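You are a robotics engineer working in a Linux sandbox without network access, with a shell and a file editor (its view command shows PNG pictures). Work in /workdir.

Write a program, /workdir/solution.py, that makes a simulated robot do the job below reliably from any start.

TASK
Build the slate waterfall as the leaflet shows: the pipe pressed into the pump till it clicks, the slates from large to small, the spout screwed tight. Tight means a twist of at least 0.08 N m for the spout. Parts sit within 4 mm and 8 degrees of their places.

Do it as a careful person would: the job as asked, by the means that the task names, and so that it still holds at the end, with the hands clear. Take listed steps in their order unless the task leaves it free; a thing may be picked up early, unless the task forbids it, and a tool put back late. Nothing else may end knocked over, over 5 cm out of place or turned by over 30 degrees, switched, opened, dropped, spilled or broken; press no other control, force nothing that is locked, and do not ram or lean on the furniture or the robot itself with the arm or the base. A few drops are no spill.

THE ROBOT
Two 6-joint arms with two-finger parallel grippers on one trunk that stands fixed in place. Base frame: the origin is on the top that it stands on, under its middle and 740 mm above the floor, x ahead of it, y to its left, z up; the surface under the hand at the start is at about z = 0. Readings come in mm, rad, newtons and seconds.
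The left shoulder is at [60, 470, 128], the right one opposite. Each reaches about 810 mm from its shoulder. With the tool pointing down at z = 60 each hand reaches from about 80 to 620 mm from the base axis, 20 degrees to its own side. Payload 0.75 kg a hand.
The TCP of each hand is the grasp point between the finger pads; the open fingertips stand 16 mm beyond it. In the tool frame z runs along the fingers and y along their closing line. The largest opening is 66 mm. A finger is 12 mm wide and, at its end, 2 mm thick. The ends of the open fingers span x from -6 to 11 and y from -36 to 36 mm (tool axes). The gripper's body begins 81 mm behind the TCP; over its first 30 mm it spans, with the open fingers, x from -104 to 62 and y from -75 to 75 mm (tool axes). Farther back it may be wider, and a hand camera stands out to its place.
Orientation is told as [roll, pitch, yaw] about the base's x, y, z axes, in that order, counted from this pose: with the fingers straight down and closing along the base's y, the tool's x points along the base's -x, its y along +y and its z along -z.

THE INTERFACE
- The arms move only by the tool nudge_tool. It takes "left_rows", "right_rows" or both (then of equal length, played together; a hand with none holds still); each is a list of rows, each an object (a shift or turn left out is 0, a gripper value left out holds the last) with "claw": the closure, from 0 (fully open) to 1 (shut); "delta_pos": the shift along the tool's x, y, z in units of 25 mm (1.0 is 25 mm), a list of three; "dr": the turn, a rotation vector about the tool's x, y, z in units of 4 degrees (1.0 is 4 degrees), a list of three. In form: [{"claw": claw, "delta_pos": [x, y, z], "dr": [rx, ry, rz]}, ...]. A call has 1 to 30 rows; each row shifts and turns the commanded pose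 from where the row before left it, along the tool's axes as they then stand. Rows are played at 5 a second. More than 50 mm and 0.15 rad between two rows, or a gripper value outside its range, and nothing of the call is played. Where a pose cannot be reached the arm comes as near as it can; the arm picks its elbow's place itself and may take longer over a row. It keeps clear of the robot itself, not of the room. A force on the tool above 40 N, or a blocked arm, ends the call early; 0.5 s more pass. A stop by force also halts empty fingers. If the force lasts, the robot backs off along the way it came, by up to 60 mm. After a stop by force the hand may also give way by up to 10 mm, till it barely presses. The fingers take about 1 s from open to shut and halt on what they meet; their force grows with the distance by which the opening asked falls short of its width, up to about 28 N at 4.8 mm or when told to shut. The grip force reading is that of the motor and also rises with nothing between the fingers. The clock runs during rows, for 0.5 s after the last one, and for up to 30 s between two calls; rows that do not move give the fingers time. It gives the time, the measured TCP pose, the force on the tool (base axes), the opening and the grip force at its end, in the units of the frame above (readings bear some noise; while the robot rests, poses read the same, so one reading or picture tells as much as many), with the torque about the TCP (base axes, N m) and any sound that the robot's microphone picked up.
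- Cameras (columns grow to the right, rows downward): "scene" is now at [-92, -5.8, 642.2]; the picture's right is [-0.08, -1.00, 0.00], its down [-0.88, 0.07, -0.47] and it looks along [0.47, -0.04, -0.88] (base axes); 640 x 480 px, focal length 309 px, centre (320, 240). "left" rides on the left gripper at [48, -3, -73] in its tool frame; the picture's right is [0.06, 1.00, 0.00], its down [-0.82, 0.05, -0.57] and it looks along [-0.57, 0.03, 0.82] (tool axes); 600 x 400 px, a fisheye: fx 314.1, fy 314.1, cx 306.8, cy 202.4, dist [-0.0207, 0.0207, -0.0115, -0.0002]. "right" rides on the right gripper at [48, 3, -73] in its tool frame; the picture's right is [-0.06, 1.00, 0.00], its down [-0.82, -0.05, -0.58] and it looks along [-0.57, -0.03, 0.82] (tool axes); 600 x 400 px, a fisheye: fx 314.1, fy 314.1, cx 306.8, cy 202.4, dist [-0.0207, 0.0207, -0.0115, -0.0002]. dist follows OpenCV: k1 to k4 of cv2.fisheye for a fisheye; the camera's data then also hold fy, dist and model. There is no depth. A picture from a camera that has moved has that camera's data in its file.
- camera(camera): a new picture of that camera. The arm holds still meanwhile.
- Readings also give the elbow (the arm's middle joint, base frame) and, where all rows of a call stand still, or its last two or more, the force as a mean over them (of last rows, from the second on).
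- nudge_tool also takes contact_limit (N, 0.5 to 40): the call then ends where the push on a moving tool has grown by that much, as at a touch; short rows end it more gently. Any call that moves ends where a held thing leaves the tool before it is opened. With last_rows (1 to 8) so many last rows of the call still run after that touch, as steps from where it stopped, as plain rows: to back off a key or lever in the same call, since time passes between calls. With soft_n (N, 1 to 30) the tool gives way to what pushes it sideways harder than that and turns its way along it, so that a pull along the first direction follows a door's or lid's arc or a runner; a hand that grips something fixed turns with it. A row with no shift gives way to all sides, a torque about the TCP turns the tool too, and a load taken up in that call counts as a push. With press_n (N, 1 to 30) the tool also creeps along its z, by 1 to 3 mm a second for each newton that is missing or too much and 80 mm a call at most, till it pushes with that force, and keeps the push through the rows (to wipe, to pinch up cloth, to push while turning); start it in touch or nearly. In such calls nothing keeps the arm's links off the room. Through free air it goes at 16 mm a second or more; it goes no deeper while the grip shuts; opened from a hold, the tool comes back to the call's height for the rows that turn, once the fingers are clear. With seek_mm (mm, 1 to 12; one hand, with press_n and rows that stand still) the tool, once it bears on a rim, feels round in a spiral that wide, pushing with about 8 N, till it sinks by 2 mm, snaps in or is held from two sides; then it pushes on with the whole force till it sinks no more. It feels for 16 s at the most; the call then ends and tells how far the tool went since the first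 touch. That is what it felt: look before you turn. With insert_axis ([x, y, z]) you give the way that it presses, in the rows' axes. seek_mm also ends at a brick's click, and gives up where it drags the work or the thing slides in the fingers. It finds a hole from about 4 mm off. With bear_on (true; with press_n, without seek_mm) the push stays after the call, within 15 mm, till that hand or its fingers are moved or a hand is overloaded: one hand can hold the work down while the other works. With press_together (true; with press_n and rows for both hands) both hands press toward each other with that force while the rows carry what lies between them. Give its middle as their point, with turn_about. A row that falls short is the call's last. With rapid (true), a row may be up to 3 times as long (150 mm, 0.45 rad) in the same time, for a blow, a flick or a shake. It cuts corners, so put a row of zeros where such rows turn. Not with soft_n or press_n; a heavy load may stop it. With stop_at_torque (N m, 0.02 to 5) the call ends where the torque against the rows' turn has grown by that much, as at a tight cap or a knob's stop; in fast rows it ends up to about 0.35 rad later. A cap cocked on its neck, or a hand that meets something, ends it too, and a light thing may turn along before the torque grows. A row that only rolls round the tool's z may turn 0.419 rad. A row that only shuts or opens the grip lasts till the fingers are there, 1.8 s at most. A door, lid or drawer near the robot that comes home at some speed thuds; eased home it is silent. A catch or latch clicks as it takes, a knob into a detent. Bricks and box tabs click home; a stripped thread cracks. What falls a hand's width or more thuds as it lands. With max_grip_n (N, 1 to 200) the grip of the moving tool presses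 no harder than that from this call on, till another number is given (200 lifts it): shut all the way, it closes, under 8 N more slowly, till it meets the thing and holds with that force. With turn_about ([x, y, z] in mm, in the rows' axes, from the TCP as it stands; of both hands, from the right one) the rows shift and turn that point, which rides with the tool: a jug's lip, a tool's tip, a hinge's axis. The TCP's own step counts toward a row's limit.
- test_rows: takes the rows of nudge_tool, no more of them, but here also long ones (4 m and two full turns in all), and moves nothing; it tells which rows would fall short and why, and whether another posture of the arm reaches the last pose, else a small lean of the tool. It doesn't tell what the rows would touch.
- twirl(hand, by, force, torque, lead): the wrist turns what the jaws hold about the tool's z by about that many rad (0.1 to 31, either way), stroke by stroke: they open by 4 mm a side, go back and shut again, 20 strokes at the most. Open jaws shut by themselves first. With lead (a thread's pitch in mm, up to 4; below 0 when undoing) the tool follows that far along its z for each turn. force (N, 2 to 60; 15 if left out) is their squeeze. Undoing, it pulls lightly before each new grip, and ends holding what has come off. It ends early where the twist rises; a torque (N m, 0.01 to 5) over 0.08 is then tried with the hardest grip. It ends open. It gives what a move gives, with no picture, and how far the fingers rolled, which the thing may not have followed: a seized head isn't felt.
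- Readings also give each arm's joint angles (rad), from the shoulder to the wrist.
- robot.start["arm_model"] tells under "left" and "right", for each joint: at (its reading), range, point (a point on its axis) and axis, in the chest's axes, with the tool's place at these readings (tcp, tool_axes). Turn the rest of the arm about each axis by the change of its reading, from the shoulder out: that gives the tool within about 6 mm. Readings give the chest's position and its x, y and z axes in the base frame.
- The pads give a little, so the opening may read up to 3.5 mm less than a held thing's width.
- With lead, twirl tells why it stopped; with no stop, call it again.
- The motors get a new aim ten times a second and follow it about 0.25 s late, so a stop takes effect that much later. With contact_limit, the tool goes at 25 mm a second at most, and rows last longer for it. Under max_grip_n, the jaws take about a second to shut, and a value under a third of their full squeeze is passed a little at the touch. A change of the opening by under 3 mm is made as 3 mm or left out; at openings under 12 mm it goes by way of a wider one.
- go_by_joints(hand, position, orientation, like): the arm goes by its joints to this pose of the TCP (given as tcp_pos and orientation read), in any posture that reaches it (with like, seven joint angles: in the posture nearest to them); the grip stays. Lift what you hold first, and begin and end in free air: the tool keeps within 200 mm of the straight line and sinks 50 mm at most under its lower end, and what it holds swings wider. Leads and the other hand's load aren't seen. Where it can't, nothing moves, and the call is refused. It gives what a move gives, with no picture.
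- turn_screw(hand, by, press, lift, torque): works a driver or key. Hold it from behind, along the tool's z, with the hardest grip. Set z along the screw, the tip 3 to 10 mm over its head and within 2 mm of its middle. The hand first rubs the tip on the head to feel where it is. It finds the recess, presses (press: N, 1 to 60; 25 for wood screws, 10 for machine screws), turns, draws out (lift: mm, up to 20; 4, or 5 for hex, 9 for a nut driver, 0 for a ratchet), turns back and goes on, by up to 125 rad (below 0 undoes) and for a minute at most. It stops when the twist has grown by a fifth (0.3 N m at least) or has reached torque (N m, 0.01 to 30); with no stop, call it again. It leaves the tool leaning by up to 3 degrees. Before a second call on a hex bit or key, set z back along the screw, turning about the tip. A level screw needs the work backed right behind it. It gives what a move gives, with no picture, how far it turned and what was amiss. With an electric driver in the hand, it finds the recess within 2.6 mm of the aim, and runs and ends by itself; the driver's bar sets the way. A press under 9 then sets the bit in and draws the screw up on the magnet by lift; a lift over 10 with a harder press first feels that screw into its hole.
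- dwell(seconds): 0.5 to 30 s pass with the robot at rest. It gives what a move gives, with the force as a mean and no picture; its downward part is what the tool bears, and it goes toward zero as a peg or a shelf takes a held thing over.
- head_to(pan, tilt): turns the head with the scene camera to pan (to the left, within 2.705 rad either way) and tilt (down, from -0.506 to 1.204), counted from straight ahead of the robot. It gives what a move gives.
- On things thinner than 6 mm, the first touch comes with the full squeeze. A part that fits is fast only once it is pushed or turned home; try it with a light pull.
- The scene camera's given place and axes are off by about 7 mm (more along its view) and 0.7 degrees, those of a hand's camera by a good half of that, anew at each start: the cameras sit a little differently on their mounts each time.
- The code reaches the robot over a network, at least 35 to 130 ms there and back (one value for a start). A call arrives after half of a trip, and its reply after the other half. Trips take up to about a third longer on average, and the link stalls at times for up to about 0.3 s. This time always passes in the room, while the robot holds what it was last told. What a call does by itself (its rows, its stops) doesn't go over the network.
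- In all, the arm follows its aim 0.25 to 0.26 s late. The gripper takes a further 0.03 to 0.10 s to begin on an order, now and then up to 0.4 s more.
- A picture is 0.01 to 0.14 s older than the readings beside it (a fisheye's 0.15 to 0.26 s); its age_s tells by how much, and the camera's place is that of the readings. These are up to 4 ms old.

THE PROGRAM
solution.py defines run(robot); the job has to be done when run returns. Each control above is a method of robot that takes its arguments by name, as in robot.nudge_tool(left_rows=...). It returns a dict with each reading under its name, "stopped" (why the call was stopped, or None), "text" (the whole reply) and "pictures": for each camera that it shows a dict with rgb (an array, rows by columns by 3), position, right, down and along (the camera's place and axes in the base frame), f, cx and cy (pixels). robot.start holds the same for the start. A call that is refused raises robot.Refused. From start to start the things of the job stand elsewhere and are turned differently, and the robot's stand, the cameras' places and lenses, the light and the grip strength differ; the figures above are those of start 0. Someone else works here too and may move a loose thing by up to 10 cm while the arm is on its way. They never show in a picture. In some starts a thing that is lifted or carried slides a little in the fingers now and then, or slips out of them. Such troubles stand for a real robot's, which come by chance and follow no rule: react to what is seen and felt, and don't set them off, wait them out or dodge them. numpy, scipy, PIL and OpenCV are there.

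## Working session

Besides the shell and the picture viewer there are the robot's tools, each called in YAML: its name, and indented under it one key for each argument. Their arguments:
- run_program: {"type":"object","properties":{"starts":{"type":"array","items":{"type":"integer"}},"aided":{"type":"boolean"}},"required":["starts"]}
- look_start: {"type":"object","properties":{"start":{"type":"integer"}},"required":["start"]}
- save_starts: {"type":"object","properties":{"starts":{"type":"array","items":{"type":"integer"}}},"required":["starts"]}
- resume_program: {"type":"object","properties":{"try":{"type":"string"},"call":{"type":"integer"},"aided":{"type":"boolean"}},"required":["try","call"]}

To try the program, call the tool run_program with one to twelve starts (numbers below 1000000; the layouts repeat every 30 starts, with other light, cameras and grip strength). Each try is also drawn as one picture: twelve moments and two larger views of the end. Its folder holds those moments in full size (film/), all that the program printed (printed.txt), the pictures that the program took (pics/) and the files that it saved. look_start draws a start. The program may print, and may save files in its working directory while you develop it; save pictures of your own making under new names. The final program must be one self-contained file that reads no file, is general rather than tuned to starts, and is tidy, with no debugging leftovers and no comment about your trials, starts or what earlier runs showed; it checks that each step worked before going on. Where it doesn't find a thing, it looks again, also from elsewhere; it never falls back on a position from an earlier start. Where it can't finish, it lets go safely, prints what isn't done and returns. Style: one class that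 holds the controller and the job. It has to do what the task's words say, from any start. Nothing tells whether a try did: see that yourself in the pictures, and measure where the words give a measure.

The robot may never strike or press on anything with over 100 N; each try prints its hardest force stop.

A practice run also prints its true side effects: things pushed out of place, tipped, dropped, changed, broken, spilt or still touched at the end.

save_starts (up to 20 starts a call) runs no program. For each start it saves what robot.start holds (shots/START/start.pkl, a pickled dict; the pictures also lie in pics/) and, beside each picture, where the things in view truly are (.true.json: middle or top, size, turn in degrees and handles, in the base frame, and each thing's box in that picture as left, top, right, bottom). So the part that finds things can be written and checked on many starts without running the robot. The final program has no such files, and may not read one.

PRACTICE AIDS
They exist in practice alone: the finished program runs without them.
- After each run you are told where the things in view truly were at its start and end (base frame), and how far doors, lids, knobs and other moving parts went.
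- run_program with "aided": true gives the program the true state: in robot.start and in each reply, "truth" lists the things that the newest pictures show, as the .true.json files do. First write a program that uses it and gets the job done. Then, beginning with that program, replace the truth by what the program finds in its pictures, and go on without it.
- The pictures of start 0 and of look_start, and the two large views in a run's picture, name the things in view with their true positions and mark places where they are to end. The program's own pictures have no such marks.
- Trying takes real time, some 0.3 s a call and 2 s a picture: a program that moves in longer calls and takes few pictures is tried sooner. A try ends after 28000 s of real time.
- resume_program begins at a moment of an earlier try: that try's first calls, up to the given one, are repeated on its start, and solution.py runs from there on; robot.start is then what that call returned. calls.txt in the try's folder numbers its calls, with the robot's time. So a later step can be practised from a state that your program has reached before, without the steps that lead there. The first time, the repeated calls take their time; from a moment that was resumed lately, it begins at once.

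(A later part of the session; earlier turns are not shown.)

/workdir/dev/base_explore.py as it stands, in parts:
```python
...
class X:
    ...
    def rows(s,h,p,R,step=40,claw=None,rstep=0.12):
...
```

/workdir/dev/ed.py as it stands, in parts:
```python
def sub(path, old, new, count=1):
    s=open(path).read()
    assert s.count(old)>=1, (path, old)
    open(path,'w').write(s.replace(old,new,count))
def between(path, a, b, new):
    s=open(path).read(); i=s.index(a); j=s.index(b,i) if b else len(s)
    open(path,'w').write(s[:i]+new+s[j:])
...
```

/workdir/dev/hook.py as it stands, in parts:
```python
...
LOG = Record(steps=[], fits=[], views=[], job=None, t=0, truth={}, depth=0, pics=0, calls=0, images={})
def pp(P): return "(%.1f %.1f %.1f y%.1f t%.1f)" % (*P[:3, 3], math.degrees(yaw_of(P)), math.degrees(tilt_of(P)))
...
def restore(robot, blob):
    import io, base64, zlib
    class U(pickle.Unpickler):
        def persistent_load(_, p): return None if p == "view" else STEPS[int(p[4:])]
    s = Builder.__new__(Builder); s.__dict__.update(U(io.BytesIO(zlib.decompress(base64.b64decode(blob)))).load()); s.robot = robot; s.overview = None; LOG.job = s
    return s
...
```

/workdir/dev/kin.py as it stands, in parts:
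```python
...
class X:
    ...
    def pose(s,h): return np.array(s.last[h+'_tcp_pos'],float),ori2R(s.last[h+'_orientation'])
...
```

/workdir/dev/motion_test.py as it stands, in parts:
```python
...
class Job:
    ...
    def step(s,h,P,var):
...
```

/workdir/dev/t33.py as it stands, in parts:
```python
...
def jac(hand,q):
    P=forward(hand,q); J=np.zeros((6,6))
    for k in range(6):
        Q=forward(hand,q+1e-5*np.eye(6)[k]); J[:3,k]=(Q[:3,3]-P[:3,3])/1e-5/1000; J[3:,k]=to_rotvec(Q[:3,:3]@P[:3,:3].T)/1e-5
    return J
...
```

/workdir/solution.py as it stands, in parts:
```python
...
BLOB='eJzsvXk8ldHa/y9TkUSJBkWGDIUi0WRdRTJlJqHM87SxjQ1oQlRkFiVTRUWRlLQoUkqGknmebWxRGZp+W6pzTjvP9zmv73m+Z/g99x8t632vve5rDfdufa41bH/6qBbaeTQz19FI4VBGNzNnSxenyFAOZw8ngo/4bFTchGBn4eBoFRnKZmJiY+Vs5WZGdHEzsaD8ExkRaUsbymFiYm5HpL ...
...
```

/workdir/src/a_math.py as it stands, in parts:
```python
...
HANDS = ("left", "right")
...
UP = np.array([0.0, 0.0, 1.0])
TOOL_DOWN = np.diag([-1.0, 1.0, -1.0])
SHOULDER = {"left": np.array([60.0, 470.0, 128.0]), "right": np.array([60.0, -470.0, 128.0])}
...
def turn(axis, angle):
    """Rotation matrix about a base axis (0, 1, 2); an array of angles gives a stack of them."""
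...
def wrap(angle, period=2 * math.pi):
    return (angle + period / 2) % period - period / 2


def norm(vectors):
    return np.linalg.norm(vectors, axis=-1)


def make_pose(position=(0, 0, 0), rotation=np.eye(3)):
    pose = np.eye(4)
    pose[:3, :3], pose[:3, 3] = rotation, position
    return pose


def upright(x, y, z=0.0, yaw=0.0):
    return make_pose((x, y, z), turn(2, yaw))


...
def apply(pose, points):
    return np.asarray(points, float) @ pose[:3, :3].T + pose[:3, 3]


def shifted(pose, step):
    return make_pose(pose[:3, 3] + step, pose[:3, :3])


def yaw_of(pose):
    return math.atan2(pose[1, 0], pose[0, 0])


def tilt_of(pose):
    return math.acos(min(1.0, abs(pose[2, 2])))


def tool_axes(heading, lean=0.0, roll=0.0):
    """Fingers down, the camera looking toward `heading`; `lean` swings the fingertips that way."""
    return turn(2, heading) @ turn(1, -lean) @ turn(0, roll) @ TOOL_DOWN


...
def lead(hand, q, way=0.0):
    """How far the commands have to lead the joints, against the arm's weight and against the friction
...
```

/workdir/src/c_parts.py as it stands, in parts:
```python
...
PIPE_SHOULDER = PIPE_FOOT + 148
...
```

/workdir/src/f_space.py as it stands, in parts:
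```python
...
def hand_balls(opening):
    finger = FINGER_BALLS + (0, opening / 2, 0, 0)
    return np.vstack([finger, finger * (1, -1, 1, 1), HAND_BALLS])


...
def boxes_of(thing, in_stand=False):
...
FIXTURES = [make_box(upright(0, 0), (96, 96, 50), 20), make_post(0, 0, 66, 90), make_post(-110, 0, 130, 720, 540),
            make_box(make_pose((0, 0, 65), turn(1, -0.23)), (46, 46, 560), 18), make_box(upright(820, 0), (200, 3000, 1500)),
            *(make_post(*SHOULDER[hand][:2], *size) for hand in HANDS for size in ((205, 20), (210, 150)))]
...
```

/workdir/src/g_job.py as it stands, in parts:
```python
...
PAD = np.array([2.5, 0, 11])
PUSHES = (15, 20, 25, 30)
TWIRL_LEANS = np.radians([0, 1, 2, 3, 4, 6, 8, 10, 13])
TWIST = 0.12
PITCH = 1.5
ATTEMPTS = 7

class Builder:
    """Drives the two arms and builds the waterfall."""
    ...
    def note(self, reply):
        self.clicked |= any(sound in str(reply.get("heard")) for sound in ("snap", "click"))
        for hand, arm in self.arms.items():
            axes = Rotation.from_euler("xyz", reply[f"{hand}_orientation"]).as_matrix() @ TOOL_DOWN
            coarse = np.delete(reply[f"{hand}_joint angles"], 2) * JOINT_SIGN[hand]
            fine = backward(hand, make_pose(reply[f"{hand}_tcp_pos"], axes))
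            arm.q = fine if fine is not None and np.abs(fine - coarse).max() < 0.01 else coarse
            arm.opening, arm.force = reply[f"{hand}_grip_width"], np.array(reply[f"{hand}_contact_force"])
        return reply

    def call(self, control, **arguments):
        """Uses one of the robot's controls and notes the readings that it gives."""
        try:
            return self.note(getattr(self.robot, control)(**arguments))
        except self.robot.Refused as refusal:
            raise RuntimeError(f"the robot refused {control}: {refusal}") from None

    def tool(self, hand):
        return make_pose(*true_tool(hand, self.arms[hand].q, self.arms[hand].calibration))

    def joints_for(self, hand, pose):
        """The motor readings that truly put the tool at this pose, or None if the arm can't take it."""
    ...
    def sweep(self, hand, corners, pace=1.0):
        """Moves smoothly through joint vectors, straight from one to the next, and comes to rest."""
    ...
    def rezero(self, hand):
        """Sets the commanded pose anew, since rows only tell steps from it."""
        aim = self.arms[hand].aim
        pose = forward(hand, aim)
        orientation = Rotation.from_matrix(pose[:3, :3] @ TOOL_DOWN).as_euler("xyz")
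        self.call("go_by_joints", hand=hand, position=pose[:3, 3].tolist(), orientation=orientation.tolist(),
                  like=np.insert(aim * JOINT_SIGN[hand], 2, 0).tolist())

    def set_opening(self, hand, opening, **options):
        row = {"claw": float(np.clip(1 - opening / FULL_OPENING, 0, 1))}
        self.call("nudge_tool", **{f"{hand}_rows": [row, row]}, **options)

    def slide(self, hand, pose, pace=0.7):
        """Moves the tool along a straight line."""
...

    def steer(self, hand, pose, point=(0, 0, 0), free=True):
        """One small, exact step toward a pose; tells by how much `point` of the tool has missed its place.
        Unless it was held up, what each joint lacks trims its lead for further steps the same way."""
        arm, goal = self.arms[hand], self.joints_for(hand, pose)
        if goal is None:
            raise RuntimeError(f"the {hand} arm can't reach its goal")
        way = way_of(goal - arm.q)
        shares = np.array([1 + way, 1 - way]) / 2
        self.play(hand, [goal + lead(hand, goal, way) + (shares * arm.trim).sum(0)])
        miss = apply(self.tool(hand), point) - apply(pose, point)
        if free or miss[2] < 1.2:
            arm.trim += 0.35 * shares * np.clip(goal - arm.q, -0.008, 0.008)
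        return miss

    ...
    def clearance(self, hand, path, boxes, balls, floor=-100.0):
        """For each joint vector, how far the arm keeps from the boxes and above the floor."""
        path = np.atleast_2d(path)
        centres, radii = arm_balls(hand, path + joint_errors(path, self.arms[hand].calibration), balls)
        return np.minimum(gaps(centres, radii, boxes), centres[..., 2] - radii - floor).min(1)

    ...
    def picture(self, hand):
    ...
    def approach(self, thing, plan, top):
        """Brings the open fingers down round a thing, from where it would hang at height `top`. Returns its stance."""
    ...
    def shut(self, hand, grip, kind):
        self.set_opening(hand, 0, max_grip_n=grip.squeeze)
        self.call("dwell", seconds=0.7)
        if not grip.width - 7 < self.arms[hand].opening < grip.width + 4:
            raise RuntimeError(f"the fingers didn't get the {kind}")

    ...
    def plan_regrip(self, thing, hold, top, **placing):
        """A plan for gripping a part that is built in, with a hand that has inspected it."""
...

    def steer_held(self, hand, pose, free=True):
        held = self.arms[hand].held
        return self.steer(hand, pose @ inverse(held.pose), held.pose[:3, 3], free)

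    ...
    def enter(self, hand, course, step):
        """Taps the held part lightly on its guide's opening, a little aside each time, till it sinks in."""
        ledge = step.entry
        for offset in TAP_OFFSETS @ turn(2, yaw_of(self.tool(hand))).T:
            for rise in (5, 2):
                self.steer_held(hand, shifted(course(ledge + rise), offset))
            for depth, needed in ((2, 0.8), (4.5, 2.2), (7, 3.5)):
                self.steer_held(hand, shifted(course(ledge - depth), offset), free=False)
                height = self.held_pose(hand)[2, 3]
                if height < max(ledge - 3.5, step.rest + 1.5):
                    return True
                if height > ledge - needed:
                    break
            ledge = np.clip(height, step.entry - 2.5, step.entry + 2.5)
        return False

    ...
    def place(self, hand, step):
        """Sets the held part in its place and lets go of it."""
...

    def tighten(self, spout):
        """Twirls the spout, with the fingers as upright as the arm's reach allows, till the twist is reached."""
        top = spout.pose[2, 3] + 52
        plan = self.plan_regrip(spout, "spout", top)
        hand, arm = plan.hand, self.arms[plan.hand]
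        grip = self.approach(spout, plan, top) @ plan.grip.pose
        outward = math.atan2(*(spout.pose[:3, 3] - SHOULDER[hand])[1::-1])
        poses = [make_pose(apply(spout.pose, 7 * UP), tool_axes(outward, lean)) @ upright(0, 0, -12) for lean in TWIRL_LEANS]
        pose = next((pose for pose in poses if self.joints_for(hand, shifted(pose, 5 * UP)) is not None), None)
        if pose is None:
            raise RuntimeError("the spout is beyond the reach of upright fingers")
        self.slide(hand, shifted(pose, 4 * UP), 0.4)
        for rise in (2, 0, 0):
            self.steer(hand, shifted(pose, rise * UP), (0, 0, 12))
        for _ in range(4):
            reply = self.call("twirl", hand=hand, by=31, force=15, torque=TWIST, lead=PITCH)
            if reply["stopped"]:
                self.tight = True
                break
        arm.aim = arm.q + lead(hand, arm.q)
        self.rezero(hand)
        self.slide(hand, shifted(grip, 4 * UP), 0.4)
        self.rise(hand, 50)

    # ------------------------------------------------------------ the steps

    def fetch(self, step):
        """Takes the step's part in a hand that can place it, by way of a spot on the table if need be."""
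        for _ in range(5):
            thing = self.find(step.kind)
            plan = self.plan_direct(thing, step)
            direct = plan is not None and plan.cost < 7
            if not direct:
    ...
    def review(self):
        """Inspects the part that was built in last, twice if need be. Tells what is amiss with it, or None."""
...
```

```bash
cd /workdir; cat > dev/exp8.py <<'E'


LEAN, HALF, GRIP = 0, 120, 20
def truths():
    return " ".join("%s %s y%.0f" % (t["name"][:8], t["centre"], t["yaw"]) for t in LOG.truth if t["name"] in ("spout","riser pipe","smallest slate","basin"))
def _run(robot):
    np.set_printoptions(precision=1)
    s = restore(robot, BLOB); s.review(); spout = s.built[-1]; print(pp(spout.pose), truths())
    top = spout.pose[2, 3] + 52
    plan = s.plan_regrip(spout, "spout", top); hand, arm = plan.hand, s.arms[plan.hand]
    s.approach(spout, plan, top)
    outward = math.atan2(*(spout.pose[:3, 3] - SHOULDER[hand])[1::-1]); xy = spout.pose[:2, 3]
    def at(a): return make_pose((*xy, 181.5), tool_axes(outward + math.radians(a), math.radians(LEAN))) @ upright(0, 0, -11)
    s.slide(hand, shifted(at(0), 4 * UP), 0.4)
    for r in (2, 0, 0): m = s.steer(hand, shifted(at(0), r * UP), (0, 0, 11))
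    def roll(total, step, **o):
        n = math.ceil(abs(total) / step); rows = [{"dr": [0, 0, total / n / 4]}] * n
        for k in range(0, n, 30):
            r = s.call("nudge_tool", **{hand + "_rows": rows[k:k + 30]}, **o)
            if r["stopped"]: break
        return r
    def heading(): return math.degrees(wrap(yaw_of(s.tool(hand) @ make_pose(rotation=TOOL_DOWN)) - outward))
    roll(-120, 20)
    for k in range(5):
        t0 = LOG.t
        s.set_opening(hand, 0, max_grip_n=GRIP); w = arm.opening
        r = roll(240, 20, stop_at_torque=0.04)
        print(k, "w%.1f" % w, "to %.0f" % heading(), r["stopped"] and r["stopped"][:70], r.get("heard"), r[hand + "_moment"], arm.force, apply(s.tool(hand), (0, 0, 11)) - (*xy, 181.5))
        s.set_opening(hand, 36); roll(heading() - 120, 23); print(LOG.t - t0)
    s.set_opening(hand, 0, max_grip_n=GRIP)
    out = []
    for k in range(48):
        r = roll(5, 5); m = r[hand + "_moment"][2]; out.append("%.1f:%.2f" % (heading(), m))
        if r["stopped"] or r.get("heard"): out.append(str((r["stopped"], r.get("heard"))))
        if m > 0.26 or r["stopped"]: break
    print(" ".join(out)); print(apply(s.tool(hand), (0, 0, 11)) - (*xy, 181.5), arm.force)
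    print([s.call("dwell", seconds=0.5)[hand + "_moment"][2] for _ in range(5)])
    s.set_opening(hand, 36); s.picture(hand); print("    ", truths(), heading())
    print([s.call("dwell", seconds=0.5)[hand + "_moment"][2] for _ in range(3)])
    arm.aim = arm.q + lead(hand, arm.q); s.rezero(hand)
    s.slide(hand, shifted(at(heading()), 10 * UP)); s.slide(hand, shifted(at(0) @ make_pose(rotation=turn(1, -0.3)), 50 * UP)); s.review(); print(pp(spout.pose), truths())
E
./mkexp runs/042_start81/ck_tight_1098.pkl exp8.py
```

```text
runs/042_start81/ck_tight_1098.pkl
```

resume_program:
  try: "042_start81"
  call: 1098
  aided: true

```text
start 81: the program ran to its end; ended at 1613 s after 115 calls; force stops 0; side effects: none; picture: runs/044_start81/film.png
truly, at the start (base frame, mm): waterfall basin middle [272.0, 67.0, 28.0], turned -92.0 degrees; cordless pump middle [415.0, 110.0, 17.0], turned -34.0 degrees; filter jacket middle [90.0, 226.0, 13.0], turned 134.0 degrees; basin deck middle [375.0, 317.0, 11.0], turned -89.0 degrees; largest slate middle [248.0, -156.0, 5.0], turned -69.0 degrees; spacer middle [199.0, -253.0, 7.0], turned -81.0 degrees; large slate middle [377.0, -183.0, 5.0], turned -36.0 degrees; spacer middle [93.0, -139.0, 7.0], turned 22.0 degrees; middle slate middle [106.0, 59.0, 5.0], turned -155.0 degrees; spacer middle [380.0, -100.0, 7.0], turned 24.0 degrees; small slate middle [559.0, -289.0, 5.0], turned -16.0 degrees; spacer middle [182.0, -342.0, 7.0], turned -128.0 degrees; smallest slate middle [375.0, -378.0, 5.0], turned 152.0 degrees; plant cup middle [160.0, -140.0, 33.0], turned 98.0 degrees; plant cup middle [542.0, -442.0, 33.0], turned 16.0 degrees; riser pipe middle [222.0, 294.0, 84.0], turned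 -91.0 degrees
truly, at the end (base frame, mm): waterfall basin middle [272.0, 37.0, 28.0], turned -92.0 degrees; basin deck middle [271.0, 37.0, 57.0], turned -93.0 degrees; largest slate middle [271.0, 36.0, 72.0], turned -93.0 degrees; large slate middle [272.0, 36.0, 96.0], turned -32.0 degrees; middle slate middle [272.0, 36.0, 120.0], turned -153.0 degrees; small slate middle [272.0, 36.0, 144.0], turned 108.0 degrees; spacer middle [272.0, 36.0, 156.0], turned 33.0 degrees; smallest slate middle [272.0, 36.0, 168.0], turned -3.0 degrees; plant cup middle [314.0, -44.0, 56.0], turned 122.0 degrees; plant cup middle [229.0, 117.0, 56.0], turned 133.0 degrees; spout middle [272.0, 36.0, 189.0], turned -105.0 degrees; pipe holder middle [222.0, 294.0, 15.0], turned -91.0 degrees; cottage middle [200.0, -635.0, 26.0], turned -90.0 degrees; leaflet middle [564.0, 60.0, 133.0], turned -90.0 degrees; cottage roof middle [200.0, -540.0, 16.0], turned -90.0 degrees; fir trunk middle [285.0, -645.0, 34.0], turned -90.0 degrees
(269.8 31.4 180.1 y56.9 t0.3) smallest [271.0, 37.0, 168.0] y-1 spout [271.0, 37.0, 194.0] y-115
0 w23.7 to -120 None None [0.01, 0.05, 0.06] [-1.4  2.  -1. ] [ 1.5 -0.6  0.4]
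10.600000000000136
1 w24.0 to -119 None None [0.04, 0.01, 0.08] [-0.3  0.8  0.2] [ 1.6 -0.4  0.3]
10.200000000000045
2 w23.7 to -120 None None [0.25, -0.01, 0.06] [-1.4  1.3  0.2] [ 1.5 -0.  -0. ]
10.099999999999909
3 w23.7 to -119 None None [0.01, 0.07, 0.06] [-1.8  3.3 -0.1] [ 1.4 -0.  -0. ]
10.200000000000045
4 w24.3 to -120 None None [-0.04, 0.01, 0.09] [-0.1  1.1 -0.7] [ 1.6 -0.7 -0.2]
11.0
115.3:0.07 110.0:0.09 105.3:0.07 100.1:0.08 95.4:0.08 90.3:0.08 85.3:0.09 80.1:0.07 75.5:0.00 70.4:0.04 65.2:0.08 60.4:0.04 55.4:0.07 50.2:0.07 45.4:0.07 40.3:0.07 35.4:0.06 30.3:0.08 25.5:0.05 20.3:0.02 15.4:0.06 10.3:0.04 5.1:0.06 0.3:0.08 -4.6:0.06 -9.6:0.08 -14.7:0.00 -19.6:0.06 -24.7:0.08 -29.6:0.06 -34.8:0.06 -39.6:0.04 -44.8:0.10 -49.9:0.08 -54.9:0.09 -59.6:0.05 -65.0:0.08 -69.8:0.06 -74.9:0.06 -80.0:0.06 -84.9:0.09 -89.8:0.06 -94.8:0.09 -99.8:0.07 -104.7:0.06 -109.7:0.10 -114.8:0.17 -119.8:0.18
[ 1.2  0.1 -0.8] [-2.4  5.   0.3]
[0.18, 0.15, 0.13, 0.15, 0.16]
     smallest [272.0, 36.0, 168.0] y-3 spout [272.0, 36.0, 189.0] y-105 -120.03845928357318
[0.01, -0.01, 0.0]
(270.4 31.4 175.4 y57.0 t0.5) smallest [272.0, 36.0, 168.0] y-3 spout [272.0, 36.0, 189.0] y-105
END t=1613 cpu=1 pics=6
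```

```bash
cd /workdir; python3 - <<'E'
s=open('dev/exp8.py').read()
s=s.replace("for k in range(5):\n        t0","for k in range(6):\n        t0").replace("r = roll(240, 20, stop_at_torque=0.04)","r = roll(240 if k < 5 else 210, 20, stop_at_torque=0.04)")
s=s.replace('''r = roll(5, 5); m = r[hand + "_moment"][2]; out.append("%.1f:%.2f" % (heading(), m))''','''r = roll(3, 3); m = r[hand + "_moment"][2]; m2 = s.call("dwell", seconds=1)[hand + "_moment"][2]; out.append("%.1f:%.2f/%.2f%s" % (heading(), m, m2, (apply(s.tool(hand), (0, 0, 11)) - (*xy, 181.5))[:2] if k % 4 == 0 else ""))''').replace("m > 0.26","m > 0.8").replace("range(48)","range(36)")
s=s.replace("LEAN, HALF, GRIP = 0, 120, 20","LEAN, HALF, GRIP = 0, 120, 200")
open('dev/exp9.py','w').write(s)
E
./mkexp runs/042_start81/ck_tight_1098.pkl exp9.py
```

```text
runs/042_start81/ck_tight_1098.pkl
```

resume_program:
  try: "042_start81"
  call: 1098
  aided: true

```text
start 81: the program ran to its end; ended at 1660 s after 142 calls; force stops 0; side effects: none; picture: runs/045_start81/film.png
truly, at the start (base frame, mm): waterfall basin middle [272.0, 67.0, 28.0], turned -92.0 degrees; cordless pump middle [415.0, 110.0, 17.0], turned -34.0 degrees; filter jacket middle [90.0, 226.0, 13.0], turned 134.0 degrees; basin deck middle [375.0, 317.0, 11.0], turned -89.0 degrees; largest slate middle [248.0, -156.0, 5.0], turned -69.0 degrees; spacer middle [199.0, -253.0, 7.0], turned -81.0 degrees; large slate middle [377.0, -183.0, 5.0], turned -36.0 degrees; spacer middle [93.0, -139.0, 7.0], turned 22.0 degrees; middle slate middle [106.0, 59.0, 5.0], turned -155.0 degrees; spacer middle [380.0, -100.0, 7.0], turned 24.0 degrees; small slate middle [559.0, -289.0, 5.0], turned -16.0 degrees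; spacer middle [182.0, -342.0, 7.0], turned -128.0 degrees; smallest slate middle [375.0, -378.0, 5.0], turned 152.0 degrees; plant cup middle [160.0, -140.0, 33.0], turned 98.0 degrees; plant cup middle [542.0, -442.0, 33.0], turned 16.0 degrees; riser pipe middle [222.0, 294.0, 84.0], turned -91.0 degrees
truly, at the end (base frame, mm): waterfall basin middle [272.0, 37.0, 28.0], turned -92.0 degrees; basin deck middle [271.0, 37.0, 57.0], turned -93.0 degrees; largest slate middle [271.0, 37.0, 72.0], turned -93.0 degrees; large slate middle [271.0, 37.0, 96.0], turned -31.0 degrees; middle slate middle [271.0, 37.0, 120.0], turned -152.0 degrees; small slate middle [271.0, 38.0, 144.0], turned 109.0 degrees; spacer middle [271.0, 38.0, 156.0], turned 36.0 degrees; smallest slate middle [271.0, 38.0, 168.0], turned 0.0 degrees; plant cup middle [314.0, -44.0, 56.0], turned 122.0 degrees; plant cup middle [229.0, 117.0, 56.0], turned 132.0 degrees; spout middle [272.0, 37.0, 189.0], turned -117.0 degrees; pipe holder middle [222.0, 294.0, 15.0], turned -91.0 degrees; cottage middle [200.0, -635.0, 26.0], turned -90.0 degrees; leaflet middle [564.0, 60.0, 133.0], turned -90.0 degrees; cottage roof middle [200.0, -540.0, 16.0], turned -90.0 degrees; fir trunk middle [285.0, -645.0, 34.0], turned -90.0 degrees
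(269.8 31.4 180.1 y56.9 t0.3) smallest [271.0, 37.0, 168.0] y-1 spout [271.0, 37.0, 194.0] y-115
0 w23.7 to -119 None None [0.02, 0.02, 0.05] [ 1.  -2.7  0.3] [-0.   0.6  1.4]
9.300000000000182
1 w23.7 to -120 None None [-0.01, 0.01, 0.05] [-0.8  0.9 -0.9] [-0.2  1.2  2.6]
10.099999999999909
2 w23.4 to -119 None None [0.26, 0.09, 0.05] [ 2.  -3.9 -0.5] [-0.   1.3  3.3]
9.599999999999909
3 w23.7 to -119 None None [-0.08, 0.01, 0.03] [-1.5  0.9 -0.1] [-0.4  1.7  3.7]
10.100000000000136
4 w24.0 to -120 None None [0.14, 0.06, 0.03] [ 0.1 -1.4  0.6] [-0.4  1.4  4.4]
9.599999999999909
5 w23.7 to -90 None None [0.08, 0.08, 0.06] [0.  0.3 0.4] [-0.5  1.5  4.6]
10.100000000000136
117.5:0.09/0.09[0.3 1.4] 114.6:0.07/0.07 111.4:0.07/0.09 108.5:0.06/0.07 105.5:0.09/0.12[0.2 1.7] 102.4:0.12/0.07 99.2:0.11/0.12 96.3:0.10/0.13 93.5:0.18/0.16[0.1 1.8] 90.4:0.20/0.19 87.7:0.19/0.23 84.5:0.23/0.16 81.7:0.20/0.23[0.3 1.8] 78.6:0.20/0.27 75.9:0.20/0.21 72.6:0.17/0.13 69.5:0.23/0.21[0.1 1.4] 66.3:0.26/0.27 63.6:0.31/0.30 60.8:0.30/0.29 57.9:0.26/0.27[0.7 1.8] 54.8:0.26/0.25 51.6:0.16/0.20 48.6:0.27/0.27 45.6:0.30/0.32[0.9 1.7] 43.1:0.40/0.32 39.8:0.34/0.30 36.9:0.30/0.33 33.8:0.19/0.24[0.9 1.2] 30.6:0.20/0.19 27.8:0.18/0.18 24.8:0.27/0.23 22.0:0.28/0.27[0.9 1.3] 19.0:0.31/0.31 15.8:0.25/0.29 12.7:0.28/0.26
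[1.  1.4 5.5] [ 0.6 -3.3  1.4]
[0.26, 0.25, 0.24, 0.27, 0.22]
     smallest [271.0, 38.0, 168.0] y0 spout [272.0, 37.0, 189.0] y-117 12.511109568632612
[0.02, 0.07, 0.01]
(270.2 31.9 175.1 y56.8 t0.4) smallest [271.0, 38.0, 168.0] y0 spout [272.0, 37.0, 189.0] y-117
END t=1660 cpu=1 pics=6
```

```bash
cd /workdir; cat dev/ed.py; python3 - <<'E'
exec(open('/workdir/dev/ed.py').read())
sub(G,'''TWIRL_LEANS = np.radians([0, 1, 2, 3, 4, 6, 8, 10, 13])
TWIST = 0.12
PITCH = 1.5
''','''STROKE_LEANS = np.radians([0, 10, 18, 26, 34, 42])
STROKE_STEP = math.radians(12)
TWIST, AMPLE_TWIST = 0.1, 0.15
''')
sub(G,'''np.array(reply[f"{hand}_contact_force"])
''','''np.array(reply[f"{hand}_contact_force"])
            arm.twist = -axes[:, 2] @ reply[f"{hand}_moment"]
''')
between(G,'    def tighten(self, spout):','    # ------------------------------------------------------------ the steps','''    def plan_stroke(self, hand, axis):
        """Tool poses, a step apart, that turn the spout in, with the fingers as upright as the arm's reach allows."""
        outward = math.atan2(*(axis - SHOULDER[hand][:2])[::-1])
        boxes, balls = FIXTURES + [box for leaflet in self.leaflets for box in boxes_of(leaflet)], hand_balls(41)
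        for lean, steps in itertools.product(STROKE_LEANS, (10, 8, 6, 5, 4)):
            height = PIPE_SHOULDER + 2.5 + 5 * math.cos(lean) + 6 * math.sin(lean)
            poses = [make_pose((*axis, height), tool_axes(outward - k * STROKE_STEP, lean)) @ upright(-5 * math.sin(lean), 0, -11)
                     for k in range(-steps, steps + 1)]
            path = [self.joints_for(hand, shifted(pose, 8 * UP)) for pose in poses]
            if all(q is not None for q in path) and self.clearance(hand, path, boxes, balls).min() > 8:
                return poses
        raise RuntimeError("the spout is too far away to be turned")

    def swing(self, hand, poses):
        """Takes the open fingers round the spout through these poses, a little raised, and lowers them at the last."""
        self.sweep(hand, [self.joints_for(hand, shifted(pose, 4 * UP)) for pose in poses], 1.2)
        for rise in (2, 0):
            self.steer(hand, shifted(poses[-1], rise * UP), PAD)

    def turn_in(self, hand, poses, friction):
        """Turns the gripped spout through these poses. Tells whether the twist has come to stay."""
        arm, firm_steps = self.arms[hand], 0
        for pose in poses:
            self.steer(hand, pose, PAD)
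            twists = [arm.twist - friction]
            while len(twists) < 5 and np.mean(twists) > 0.6 * TWIST:
                self.call("dwell", seconds=0.5)
                twists.append(arm.twist - friction)
            firm_steps = firm_steps + 1 if np.mean(twists) > TWIST else 0
            if np.mean(twists) > AMPLE_TWIST or firm_steps == 3:
                return True
        return False

    def tighten(self, spout):
        """Screws the spout down stroke by stroke, holding the pipe upright. The wrist's own friction is felt
        first, with open fingers, and taken off the twist."""
        plan = self.plan_regrip(spout, "spout", spout.pose[2, 3] + 52)
        hand, arm = plan.hand, self.arms[plan.hand]
        grip = self.approach(spout, plan, spout.pose[2, 3] + 52) @ plan.grip.pose
        aside = spout.pose[:2, 3] - self.basin.pose[:2, 3]
        poses = self.plan_stroke(hand, self.basin.pose[:2, 3] + aside / max(1, norm(aside)))
        middle, friction = len(poses) // 2, []
        self.slide(hand, shifted(poses[middle], 4 * UP), 0.4)
        self.swing(hand, poses[middle::-1])
        for pose in poses[1:]:
            self.steer(hand, pose, PAD)
            friction.append(arm.twist)
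        self.tight = False
        for _ in range(math.ceil(MOST_TURN / STROKE_STEP / len(friction))):
            self.swing(hand, poses[::-1])
            self.shut(hand, plan.grip, "spout")
            self.tight = self.turn_in(hand, poses[1:], np.mean(friction))
            self.set_opening(hand, plan.grip.opening)
            if self.tight:
                break
        self.slide(hand, shifted(self.tool(hand), 4 * UP), 0.4)
        here = np.argmin([norm((pose - self.tool(hand))[:3, 1]) for pose in poses])
        self.sweep(hand, [self.joints_for(hand, shifted(poses[k], 4 * UP)) for k in np.linspace(here, middle, 10).round().astype(int)])
        self.slide(hand, shifted(grip, 4 * UP), 0.4)
        self.rise(hand, 50)

''')
sub(G,'TWIST, AMPLE_TWIST = 0.1, 0.15\n','TWIST, AMPLE_TWIST = 0.1, 0.15\nMOST_TURN = 6 * 2 * math.pi\n')
E
cat > dev/exp10.py <<'E'


def truths():
    return " ".join("%s %s y%.0f" % (t["name"][:8], t["centre"], t["yaw"]) for t in LOG.truth if t["name"] in ("spout","riser pipe","smallest slate","basin"))
_ti = Builder.turn_in
def turn_in(s, hand, poses, friction):
    out = []; st = Builder.steer
    def spy(s, h, p, *a):
        m = st(s, h, p, *a); out.append((s.arms[h].twist - friction, *m)); return m
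    Builder.steer = spy; r = _ti(s, hand, poses, friction); Builder.steer = st; o = np.array(out)
    print("fr %.3f" % friction, len(poses), "lean %.0f" % math.degrees(tilt_of(poses[0])), r, np.round(o[:, 0] * 100).astype(int), "miss", o[:, 1:].min(0), o[:, 1:].max(0)); return r
Builder.turn_in = turn_in
def _run(robot):
    s = restore(robot, BLOB); s.review(); spout = s.built[-1]; print(pp(spout.pose), truths())
    s.tighten(spout); print(s.review(), pp(spout.pose), pp(s.basin.pose), truths())
E
./mkexp runs/042_start79/ck_tight_1120.pkl exp10.py
```

```text
def sub(path, old, new, count=1):
    s=open(path).read()
    assert s.count(old)>=1, (path, old)
    open(path,'w').write(s.replace(old,new,count))
def between(path, a, b, new):
    s=open(path).read(); i=s.index(a); j=s.index(b,i) if b else len(s)
    open(path,'w').write(s[:i]+new+s[j:])
A,B,C,D,E,F,G=['/workdir/src/'+n+'.py' for n in 'a_math b_edges c_parts d_find e_adjust f_space g_job'.split()]
H='/workdir/dev/hook.py'
runs/042_start79/ck_tight_1120.pkl
```

resume_program:
  try: "042_start79"
  call: 1120
  aided: true

```text
start 79: the program ran to its end; ended at 1908 s after 302 calls; force stops 0; side effects: none; picture: runs/046_start79/film.png
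truly, at the start (base frame, mm): waterfall basin middle [374.0, 29.0, 28.0], turned -180.0 degrees; cordless pump middle [438.0, -109.0, 17.0], turned 130.0 degrees; filter jacket middle [146.0, 256.0, 13.0], turned 100.0 degrees; basin deck middle [395.0, 289.0, 11.0], turned -92.0 degrees; largest slate middle [167.0, 36.0, 5.0], turned 28.0 degrees; spacer middle [435.0, -380.0, 7.0], turned -167.0 degrees; large slate middle [434.0, -213.0, 5.0], turned 149.0 degrees; spacer middle [242.0, -381.0, 7.0], turned 150.0 degrees; middle slate middle [138.0, -151.0, 5.0], turned -47.0 degrees; spacer middle [333.0, -379.0, 7.0], turned 176.0 degrees; small slate middle [324.0, -312.0, 5.0], turned 169.0 degrees; spacer middle [534.0, -273.0, 7.0], turned -161.0 degrees; smallest slate middle [528.0, -460.0, 5.0], turned -15.0 degrees; plant cup middle [193.0, -61.0, 33.0], turned 66.0 degrees; plant cup middle [345.0, -441.0, 33.0], turned 67.0 degrees; riser pipe middle [273.0, 376.0, 84.0], turned -80.0 degrees
truly, at the end (base frame, mm): waterfall basin middle [374.0, 29.0, 28.0], turned -180.0 degrees; cordless pump middle [374.0, 29.0, 23.0], turned 178.0 degrees; filter jacket middle [374.0, 29.0, 25.0], turned 0.0 degrees; basin deck middle [374.0, 29.0, 57.0], turned -180.0 degrees; largest slate middle [374.0, 29.0, 72.0], turned 0.0 degrees; spacer middle [375.0, 29.0, 108.0], turned 14.0 degrees; large slate middle [375.0, 29.0, 96.0], turned 61.0 degrees; middle slate middle [375.0, 29.0, 120.0], turned -59.0 degrees; spacer middle [375.0, 29.0, 156.0], turned 54.0 degrees; small slate middle [375.0, 29.0, 144.0], turned 21.0 degrees; smallest slate middle [375.0, 29.0, 168.0], turned 90.0 degrees; plant cup middle [452.0, 75.0, 56.0], turned -33.0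 degrees; plant cup middle [296.0, -17.0, 56.0], turned 124.0 degrees; riser pipe middle [374.0, 29.0, 105.0], turned -157.0 degrees; spout middle [375.0, 29.0, 189.0], turned 179.0 degrees; wiper head middle [55.0, 635.0, 23.0], turned -90.0 degrees
(376.3 34.7 180.5 y60.2 t0.7) smallest [375.0, 30.0, 168.0] y89 riser pi [374.0, 29.0, 105.0] y-156
fr 0.037 8 lean 26 False [ 2 -1 -2  1  2  0  6 14] miss [-0.  -0.7 -1.4] [ 0.8  0.7 -0.9]
fr 0.037 8 lean 26 False [ 6  2  2  3 -2  4  3 10] miss [-0.1 -0.6  0.2] [0.8 0.1 0.7]
fr 0.037 8 lean 26 False [ 5  2  2  1  2  5  6 11] miss [-0.4 -0.6 -0.2] [0.8 1.2 0.4]
fr 0.037 8 lean 26 False [-3  5  3  0  2 -4  4 10] miss [-1.  -0.6 -2.6] [ 0.3  0.  -0.1]
fr 0.037 8 lean 26 False [-5 -1  0  1  3  5  8 11] miss [-0.8  0.3  4. ] [1.7 0.9 4.5]
fr 0.037 8 lean 26 False [-1  3  2  3  1  4 -1  5] miss [-1.  -0.7 -3. ] [ 0.4  0.5 -2.3]
fr 0.037 8 lean 26 False [4 3 2 3 7 2 7 5] miss [-0.4 -0.6  0.3] [1.2 0.9 0.6]
fr 0.037 8 lean 26 False [2 4 3 4 4 7 3 5] miss [-0.4 -0.5  1.3] [0.9 0.5 2. ]
fr 0.037 8 lean 26 False [ 3  2  1 -1  2 -4 -2  6] miss [-1.2 -0.4 -2.2] [-0.4  1.4 -1.5]
fr 0.037 8 lean 26 False [-2  1  0 -3  3  2  4  7] miss [-0.5 -0.7  0.8] [1.1 0.4 1.3]
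fr 0.037 8 lean 26 False [ 4 -4 -1  2 -2  2  1  3] miss [-0.7 -0.5 -0.6] [ 1.   0.8 -0.4]
fr 0.037 8 lean 26 False [1 4 6 5 5 8 8 3] miss [-0.1 -1.2  0.7] [1.4 0.4 0.9]
fr 0.037 8 lean 26 False [9 5 5 6 5 2 4 2] miss [-0.7 -1.  -1. ] [ 0.9  0.1 -0.4]
fr 0.037 8 lean 26 False [5 2 3 3 4 3 3 6] miss [-1.1 -1.6 -0.3] [0.3 0.3 0.2]
fr 0.037 8 lean 26 True [-2 -1  4  6  5  5 17] miss [-0.7 -1.   0.9] [1.2 0.4 1.3]
None (376.5 34.2 175.8 y60.2 t0.5) (375.7 33.9 0.1 y0.2 t0.0) smallest [375.0, 29.0, 168.0] y90 riser pi [374.0, 29.0, 105.0] y-157
END t=1908 cpu=2 pics=5
```

```bash
cd /workdir; python3 - <<'E'
exec(open('/workdir/dev/ed.py').read())
sub(G,'TWIST, AMPLE_TWIST = 0.1, 0.15\n','TWIST = 0.12\n')
sub(G,'''    def steer(self, hand, pose, point=(0, 0, 0), free=True):
        """One small, exact step toward a pose; tells by how much `point` of the tool has missed its place.
        Unless it was held up, what each joint lacks trims its lead for further steps the same way."""''','''    def steer(self, hand, pose, point=(0, 0, 0), held_up=math.inf):
        """One small, exact step toward a pose; tells by how much `point` of the tool has missed its place.
        If that stays less than `held_up` too high, what each joint lacks trims its lead for further steps."""''')
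sub(G,"if free or miss[2] < 1.2:","if miss[2] < held_up:")
sub(G,'''    def steer_held(self, hand, pose, free=True):''','''    def steer_held(self, hand, pose, held_up=math.inf):''')
sub(G,"held.pose[:3, 3], free)","held.pose[:3, 3], held_up)")
sub(G,"offset), free=False)","offset), held_up=1.2)")
between(G,'    def plan_stroke(self, hand, axis):','    # ------------------------------------------------------------ the steps','''    def plan_stroke(self, hand, axis):
        """The cost and the tool poses, a step apart, of a stroke that turns the spout in, with the fingers
        as upright as the arm's reach allows."""
        outward = math.atan2(*(axis - SHOULDER[hand][:2])[::-1])
        boxes, balls = FIXTURES + [box for leaflet in self.leaflets for box in boxes_of(leaflet)], hand_balls(41)
        for lean, steps in itertools.product(STROKE_LEANS, (10, 8, 6, 5, 4)):
            height = PIPE_SHOULDER + 2.5 + 5 * math.cos(lean) + 6 * math.sin(lean)
            poses = [make_pose((*axis, height), tool_axes(outward - k * STROKE_STEP, lean))
                     @ upright(-5 * math.sin(lean), 0, -11) for k in range(-steps, steps + 1)]
            path = [self.joints_for(hand, shifted(pose, rise * UP)) for pose in poses for rise in (0, 8)]
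            if all(q is not None for q in path) and self.clearance(hand, path, boxes, balls).min() > 8:
                return 10 * lean, poses
        return math.inf, None

    def swing(self, hand, poses):
        """Takes the open fingers round the spout through these poses, a little raised."""
        self.sweep(hand, [self.joints_for(hand, shifted(pose, 4 * UP)) for pose in poses], 1.2)

    def stroke(self, hand, poses, grip=None, friction=0.0):
        """Steps through the poses with open fingers, or with the spout in the grip, till the twist is reached.
        Gives the twist at each step."""
        for rise in (2, 0):
            self.steer(hand, shifted(poses[0], rise * UP), PAD)
        if grip:
            self.shut(hand, grip, "spout")
        twists = []
        for pose in poses[1:]:
            self.steer(hand, pose, PAD, -math.inf if grip else math.inf)
            twists.append(self.arms[hand].twist - friction)
            if grip and sum(twists[-3:]) > 3 * TWIST:
                break
        if grip:
            self.set_opening(hand, grip.opening)
        return twists

    def tighten(self, spout):
        """Screws the spout down stroke by stroke, which also sets the pipe upright. The wrist's own friction is
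        felt first, with open fingers. The spout is tight when a fresh grip meets the full twist at once."""
        top = spout.pose[2, 3] + 52
        costs = {hand: self.plan_stroke(hand, self.basin.pose[:2, 3])[0] for hand in HANDS}
        plan = self.plan_regrip(spout, "spout", top, place=lambda hand, grip: (costs[hand], None))
        hand, grip = plan.hand, plan.grip
        entry = self.approach(spout, plan, top) @ grip.pose
        aside = spout.pose[:2, 3] - self.basin.pose[:2, 3]
        poses = self.plan_stroke(hand, self.basin.pose[:2, 3] + aside / max(1, norm(aside)))[1]
        if poses is None:
            raise RuntimeError("the spout is too far away to be turned")
        middle = len(poses) // 2
        self.slide(hand, shifted(poses[middle], 4 * UP), 0.4)
        self.swing(hand, poses[middle::-1])
        twists = self.stroke(hand, poses)
        friction, self.tight = np.median(twists), False
        for _ in range(math.ceil(MOST_TURN / STROKE_STEP / len(twists))):
            self.swing(hand, poses[len(twists)::-1])
            twists = self.stroke(hand, poses, grip, friction)
            if len(twists) <= 4:
                self.tight = True
                break
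        self.swing(hand, [poses[k] for k in np.linspace(len(twists), middle, len(poses)).round().astype(int)])
        self.slide(hand, shifted(entry, 4 * UP), 0.4)
        self.rise(hand, 50)

''')
E
cat > dev/exp10.py <<'E'


def truths():
    return " ".join("%s %s y%.0f" % (t["name"][:8], t["centre"], t["yaw"]) for t in LOG.truth if t["name"] in ("spout","riser pipe","smallest slate","basin"))
_ti = Builder.stroke
def stroke(s, hand, poses, *a):
    out = []; st = Builder.steer
    def spy(s, h, p, *a):
        m = st(s, h, p, *a); out.append(m); return m
    Builder.steer = spy; r = _ti(s, hand, poses, *a); Builder.steer = st; o = np.array(out[2:])
    print(hand[0], "lean %.0f" % math.degrees(tilt_of(poses[0])), " ".join("%.0f" % (100 * x) for x in r), "miss", o.min(0), o.max(0)); return r
Builder.stroke = stroke
def _run(robot):
    s = restore(robot, BLOB); s.review(); spout = s.built[-1]; print(pp(spout.pose), truths())
    s.tighten(spout); print(s.review(), pp(spout.pose), pp(s.basin.pose), truths())
    global TWIST, MOST_TURN
    TWIST, MOST_TURN = 2, 1
    s.tighten(spout); print(s.review(), pp(spout.pose), pp(s.basin.pose), truths())
E
./mkexp runs/042_start79/ck_tight_1120.pkl exp10.py
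```

```text
runs/042_start79/ck_tight_1120.pkl
```

resume_program:
  try: "042_start79"
  call: 1120
  aided: true

```text
start 79: the program ran to its end; ended at 1924 s after 284 calls; force stops 0; side effects: fall spout is still touched; picture: runs/047_start79/film.png
truly, at the start (base frame, mm): waterfall basin middle [374.0, 29.0, 28.0], turned -180.0 degrees; cordless pump middle [438.0, -109.0, 17.0], turned 130.0 degrees; filter jacket middle [146.0, 256.0, 13.0], turned 100.0 degrees; basin deck middle [395.0, 289.0, 11.0], turned -92.0 degrees; largest slate middle [167.0, 36.0, 5.0], turned 28.0 degrees; spacer middle [435.0, -380.0, 7.0], turned -167.0 degrees; large slate middle [434.0, -213.0, 5.0], turned 149.0 degrees; spacer middle [242.0, -381.0, 7.0], turned 150.0 degrees; middle slate middle [138.0, -151.0, 5.0], turned -47.0 degrees; spacer middle [333.0, -379.0, 7.0], turned 176.0 degrees; small slate middle [324.0, -312.0, 5.0], turned 169.0 degrees; spacer middle [534.0, -273.0, 7.0], turned -161.0 degrees; smallest slate middle [528.0, -460.0, 5.0], turned -15.0 degrees; plant cup middle [193.0, -61.0, 33.0], turned 66.0 degrees; plant cup middle [345.0, -441.0, 33.0], turned 67.0 degrees; riser pipe middle [273.0, 376.0, 84.0], turned -80.0 degrees
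truly, at the end (base frame, mm): waterfall basin middle [374.0, 29.0, 28.0], turned -180.0 degrees; basin deck middle [375.0, 28.0, 57.0], turned -180.0 degrees; largest slate middle [376.0, 27.0, 72.0], turned 0.0 degrees; large slate middle [377.0, 26.0, 96.0], turned 60.0 degrees; middle slate middle [378.0, 25.0, 120.0], turned -61.0 degrees; small slate middle [379.0, 24.0, 144.0], turned 19.0 degrees; smallest slate middle [380.0, 23.0, 168.0], turned 70.0 degrees; plant cup middle [453.0, 74.0, 56.0], turned -33.0 degrees; plant cup middle [297.0, -18.0, 56.0], turned 123.0 degrees; spout middle [381.0, 22.0, 190.0], turned 165.0 degrees; leaflet middle [615.0, 68.0, 133.0], turned -90.0 degrees; cottage middle [250.0, -685.0, 26.0], turned -90.0 degrees; cottage roof middle [250.0, -590.0, 16.0], turned -90.0 degrees; chimney middle [260.0, -520.0, 19.0], turned -90.0 degrees; fir trunk middle [335.0, -695.0, 34.0], turned -90.0 degrees; lower fir tier middle [340.0, -610.0, 12.0], turned -90.0 degrees
(377.0 35.1 180.3 y60.1 t0.3) smallest [375.0, 30.0, 168.0] y89 riser pi [374.0, 29.0, 105.0] y-156 spout [375.0, 29.0, 194.0] y165
l lean 0 7 6 6 4 8 5 9 2 7 9 9 4 6 4 3 8 4 1 7 6 miss [-0.6 -1.7 -3.9] [1.5 1.2 4.3]
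l lean 0 1 3 3 1 1 3 0 -2 1 0 4 2 3 5 2 2 0 1 4 2 miss [-0.6 -0.3  2.3] [0.4 0.8 4.5]
l lean 0 8 6 3 7 6 -1 0 2 3 5 4 5 1 4 3 0 4 -2 2 0 miss [-0.7 -0.7  7.4] [0.6 0.8 9.1]
l lean 0 1 -3 1 -1 6 2 5 -1 4 -1 2 1 2 3 3 1 2 2 -1 -0 miss [-0.7 -0.3 -3.2] [0.4 1.2 2.9]
l lean 0 1 1 -1 1 -1 2 1 7 0 1 2 2 2 0 2 3 6 1 3 1 miss [-0.9 -0.4 -1. ] [0.3 1.5 1.8]
l lean 0 -3 2 3 4 1 -1 3 7 0 -4 2 -0 2 -2 3 1 2 -2 -1 2 miss [-1.2 -0.4 -0.2] [0.4 1.5 1.9]
l lean 0 -2 3 1 2 -3 -0 3 -3 2 -1 1 3 -2 1 -1 3 -1 4 7 10 miss [-0.7 -0.8 -1.1] [0.6 1.2 1.5]
l lean 0 20 17 miss [-0.  -0.2  0.7] [0.  0.9 1. ]
None (377.3 35.4 175.1 y60.8 t0.3) (377.4 35.9 0.0 y0.8 t0.0) smallest [374.0, 30.0, 168.0] y88 riser pi [374.0, 29.0, 105.0] y-157 spout [374.0, 29.0, 189.0] y164
l lean 0 8 8 8 8 5 8 5 7 11 5 8 1 6 5 5 4 11 2 7 6 miss [-2.1 -1.9 -3.9] [1.2 2.4 9.1]
RuntimeError('the left arm was stopped: stopped in row 2 (left hand): the held thing left the tool; the commanded pose is now the measured one')
END t=1924 cpu=2 pics=8
```

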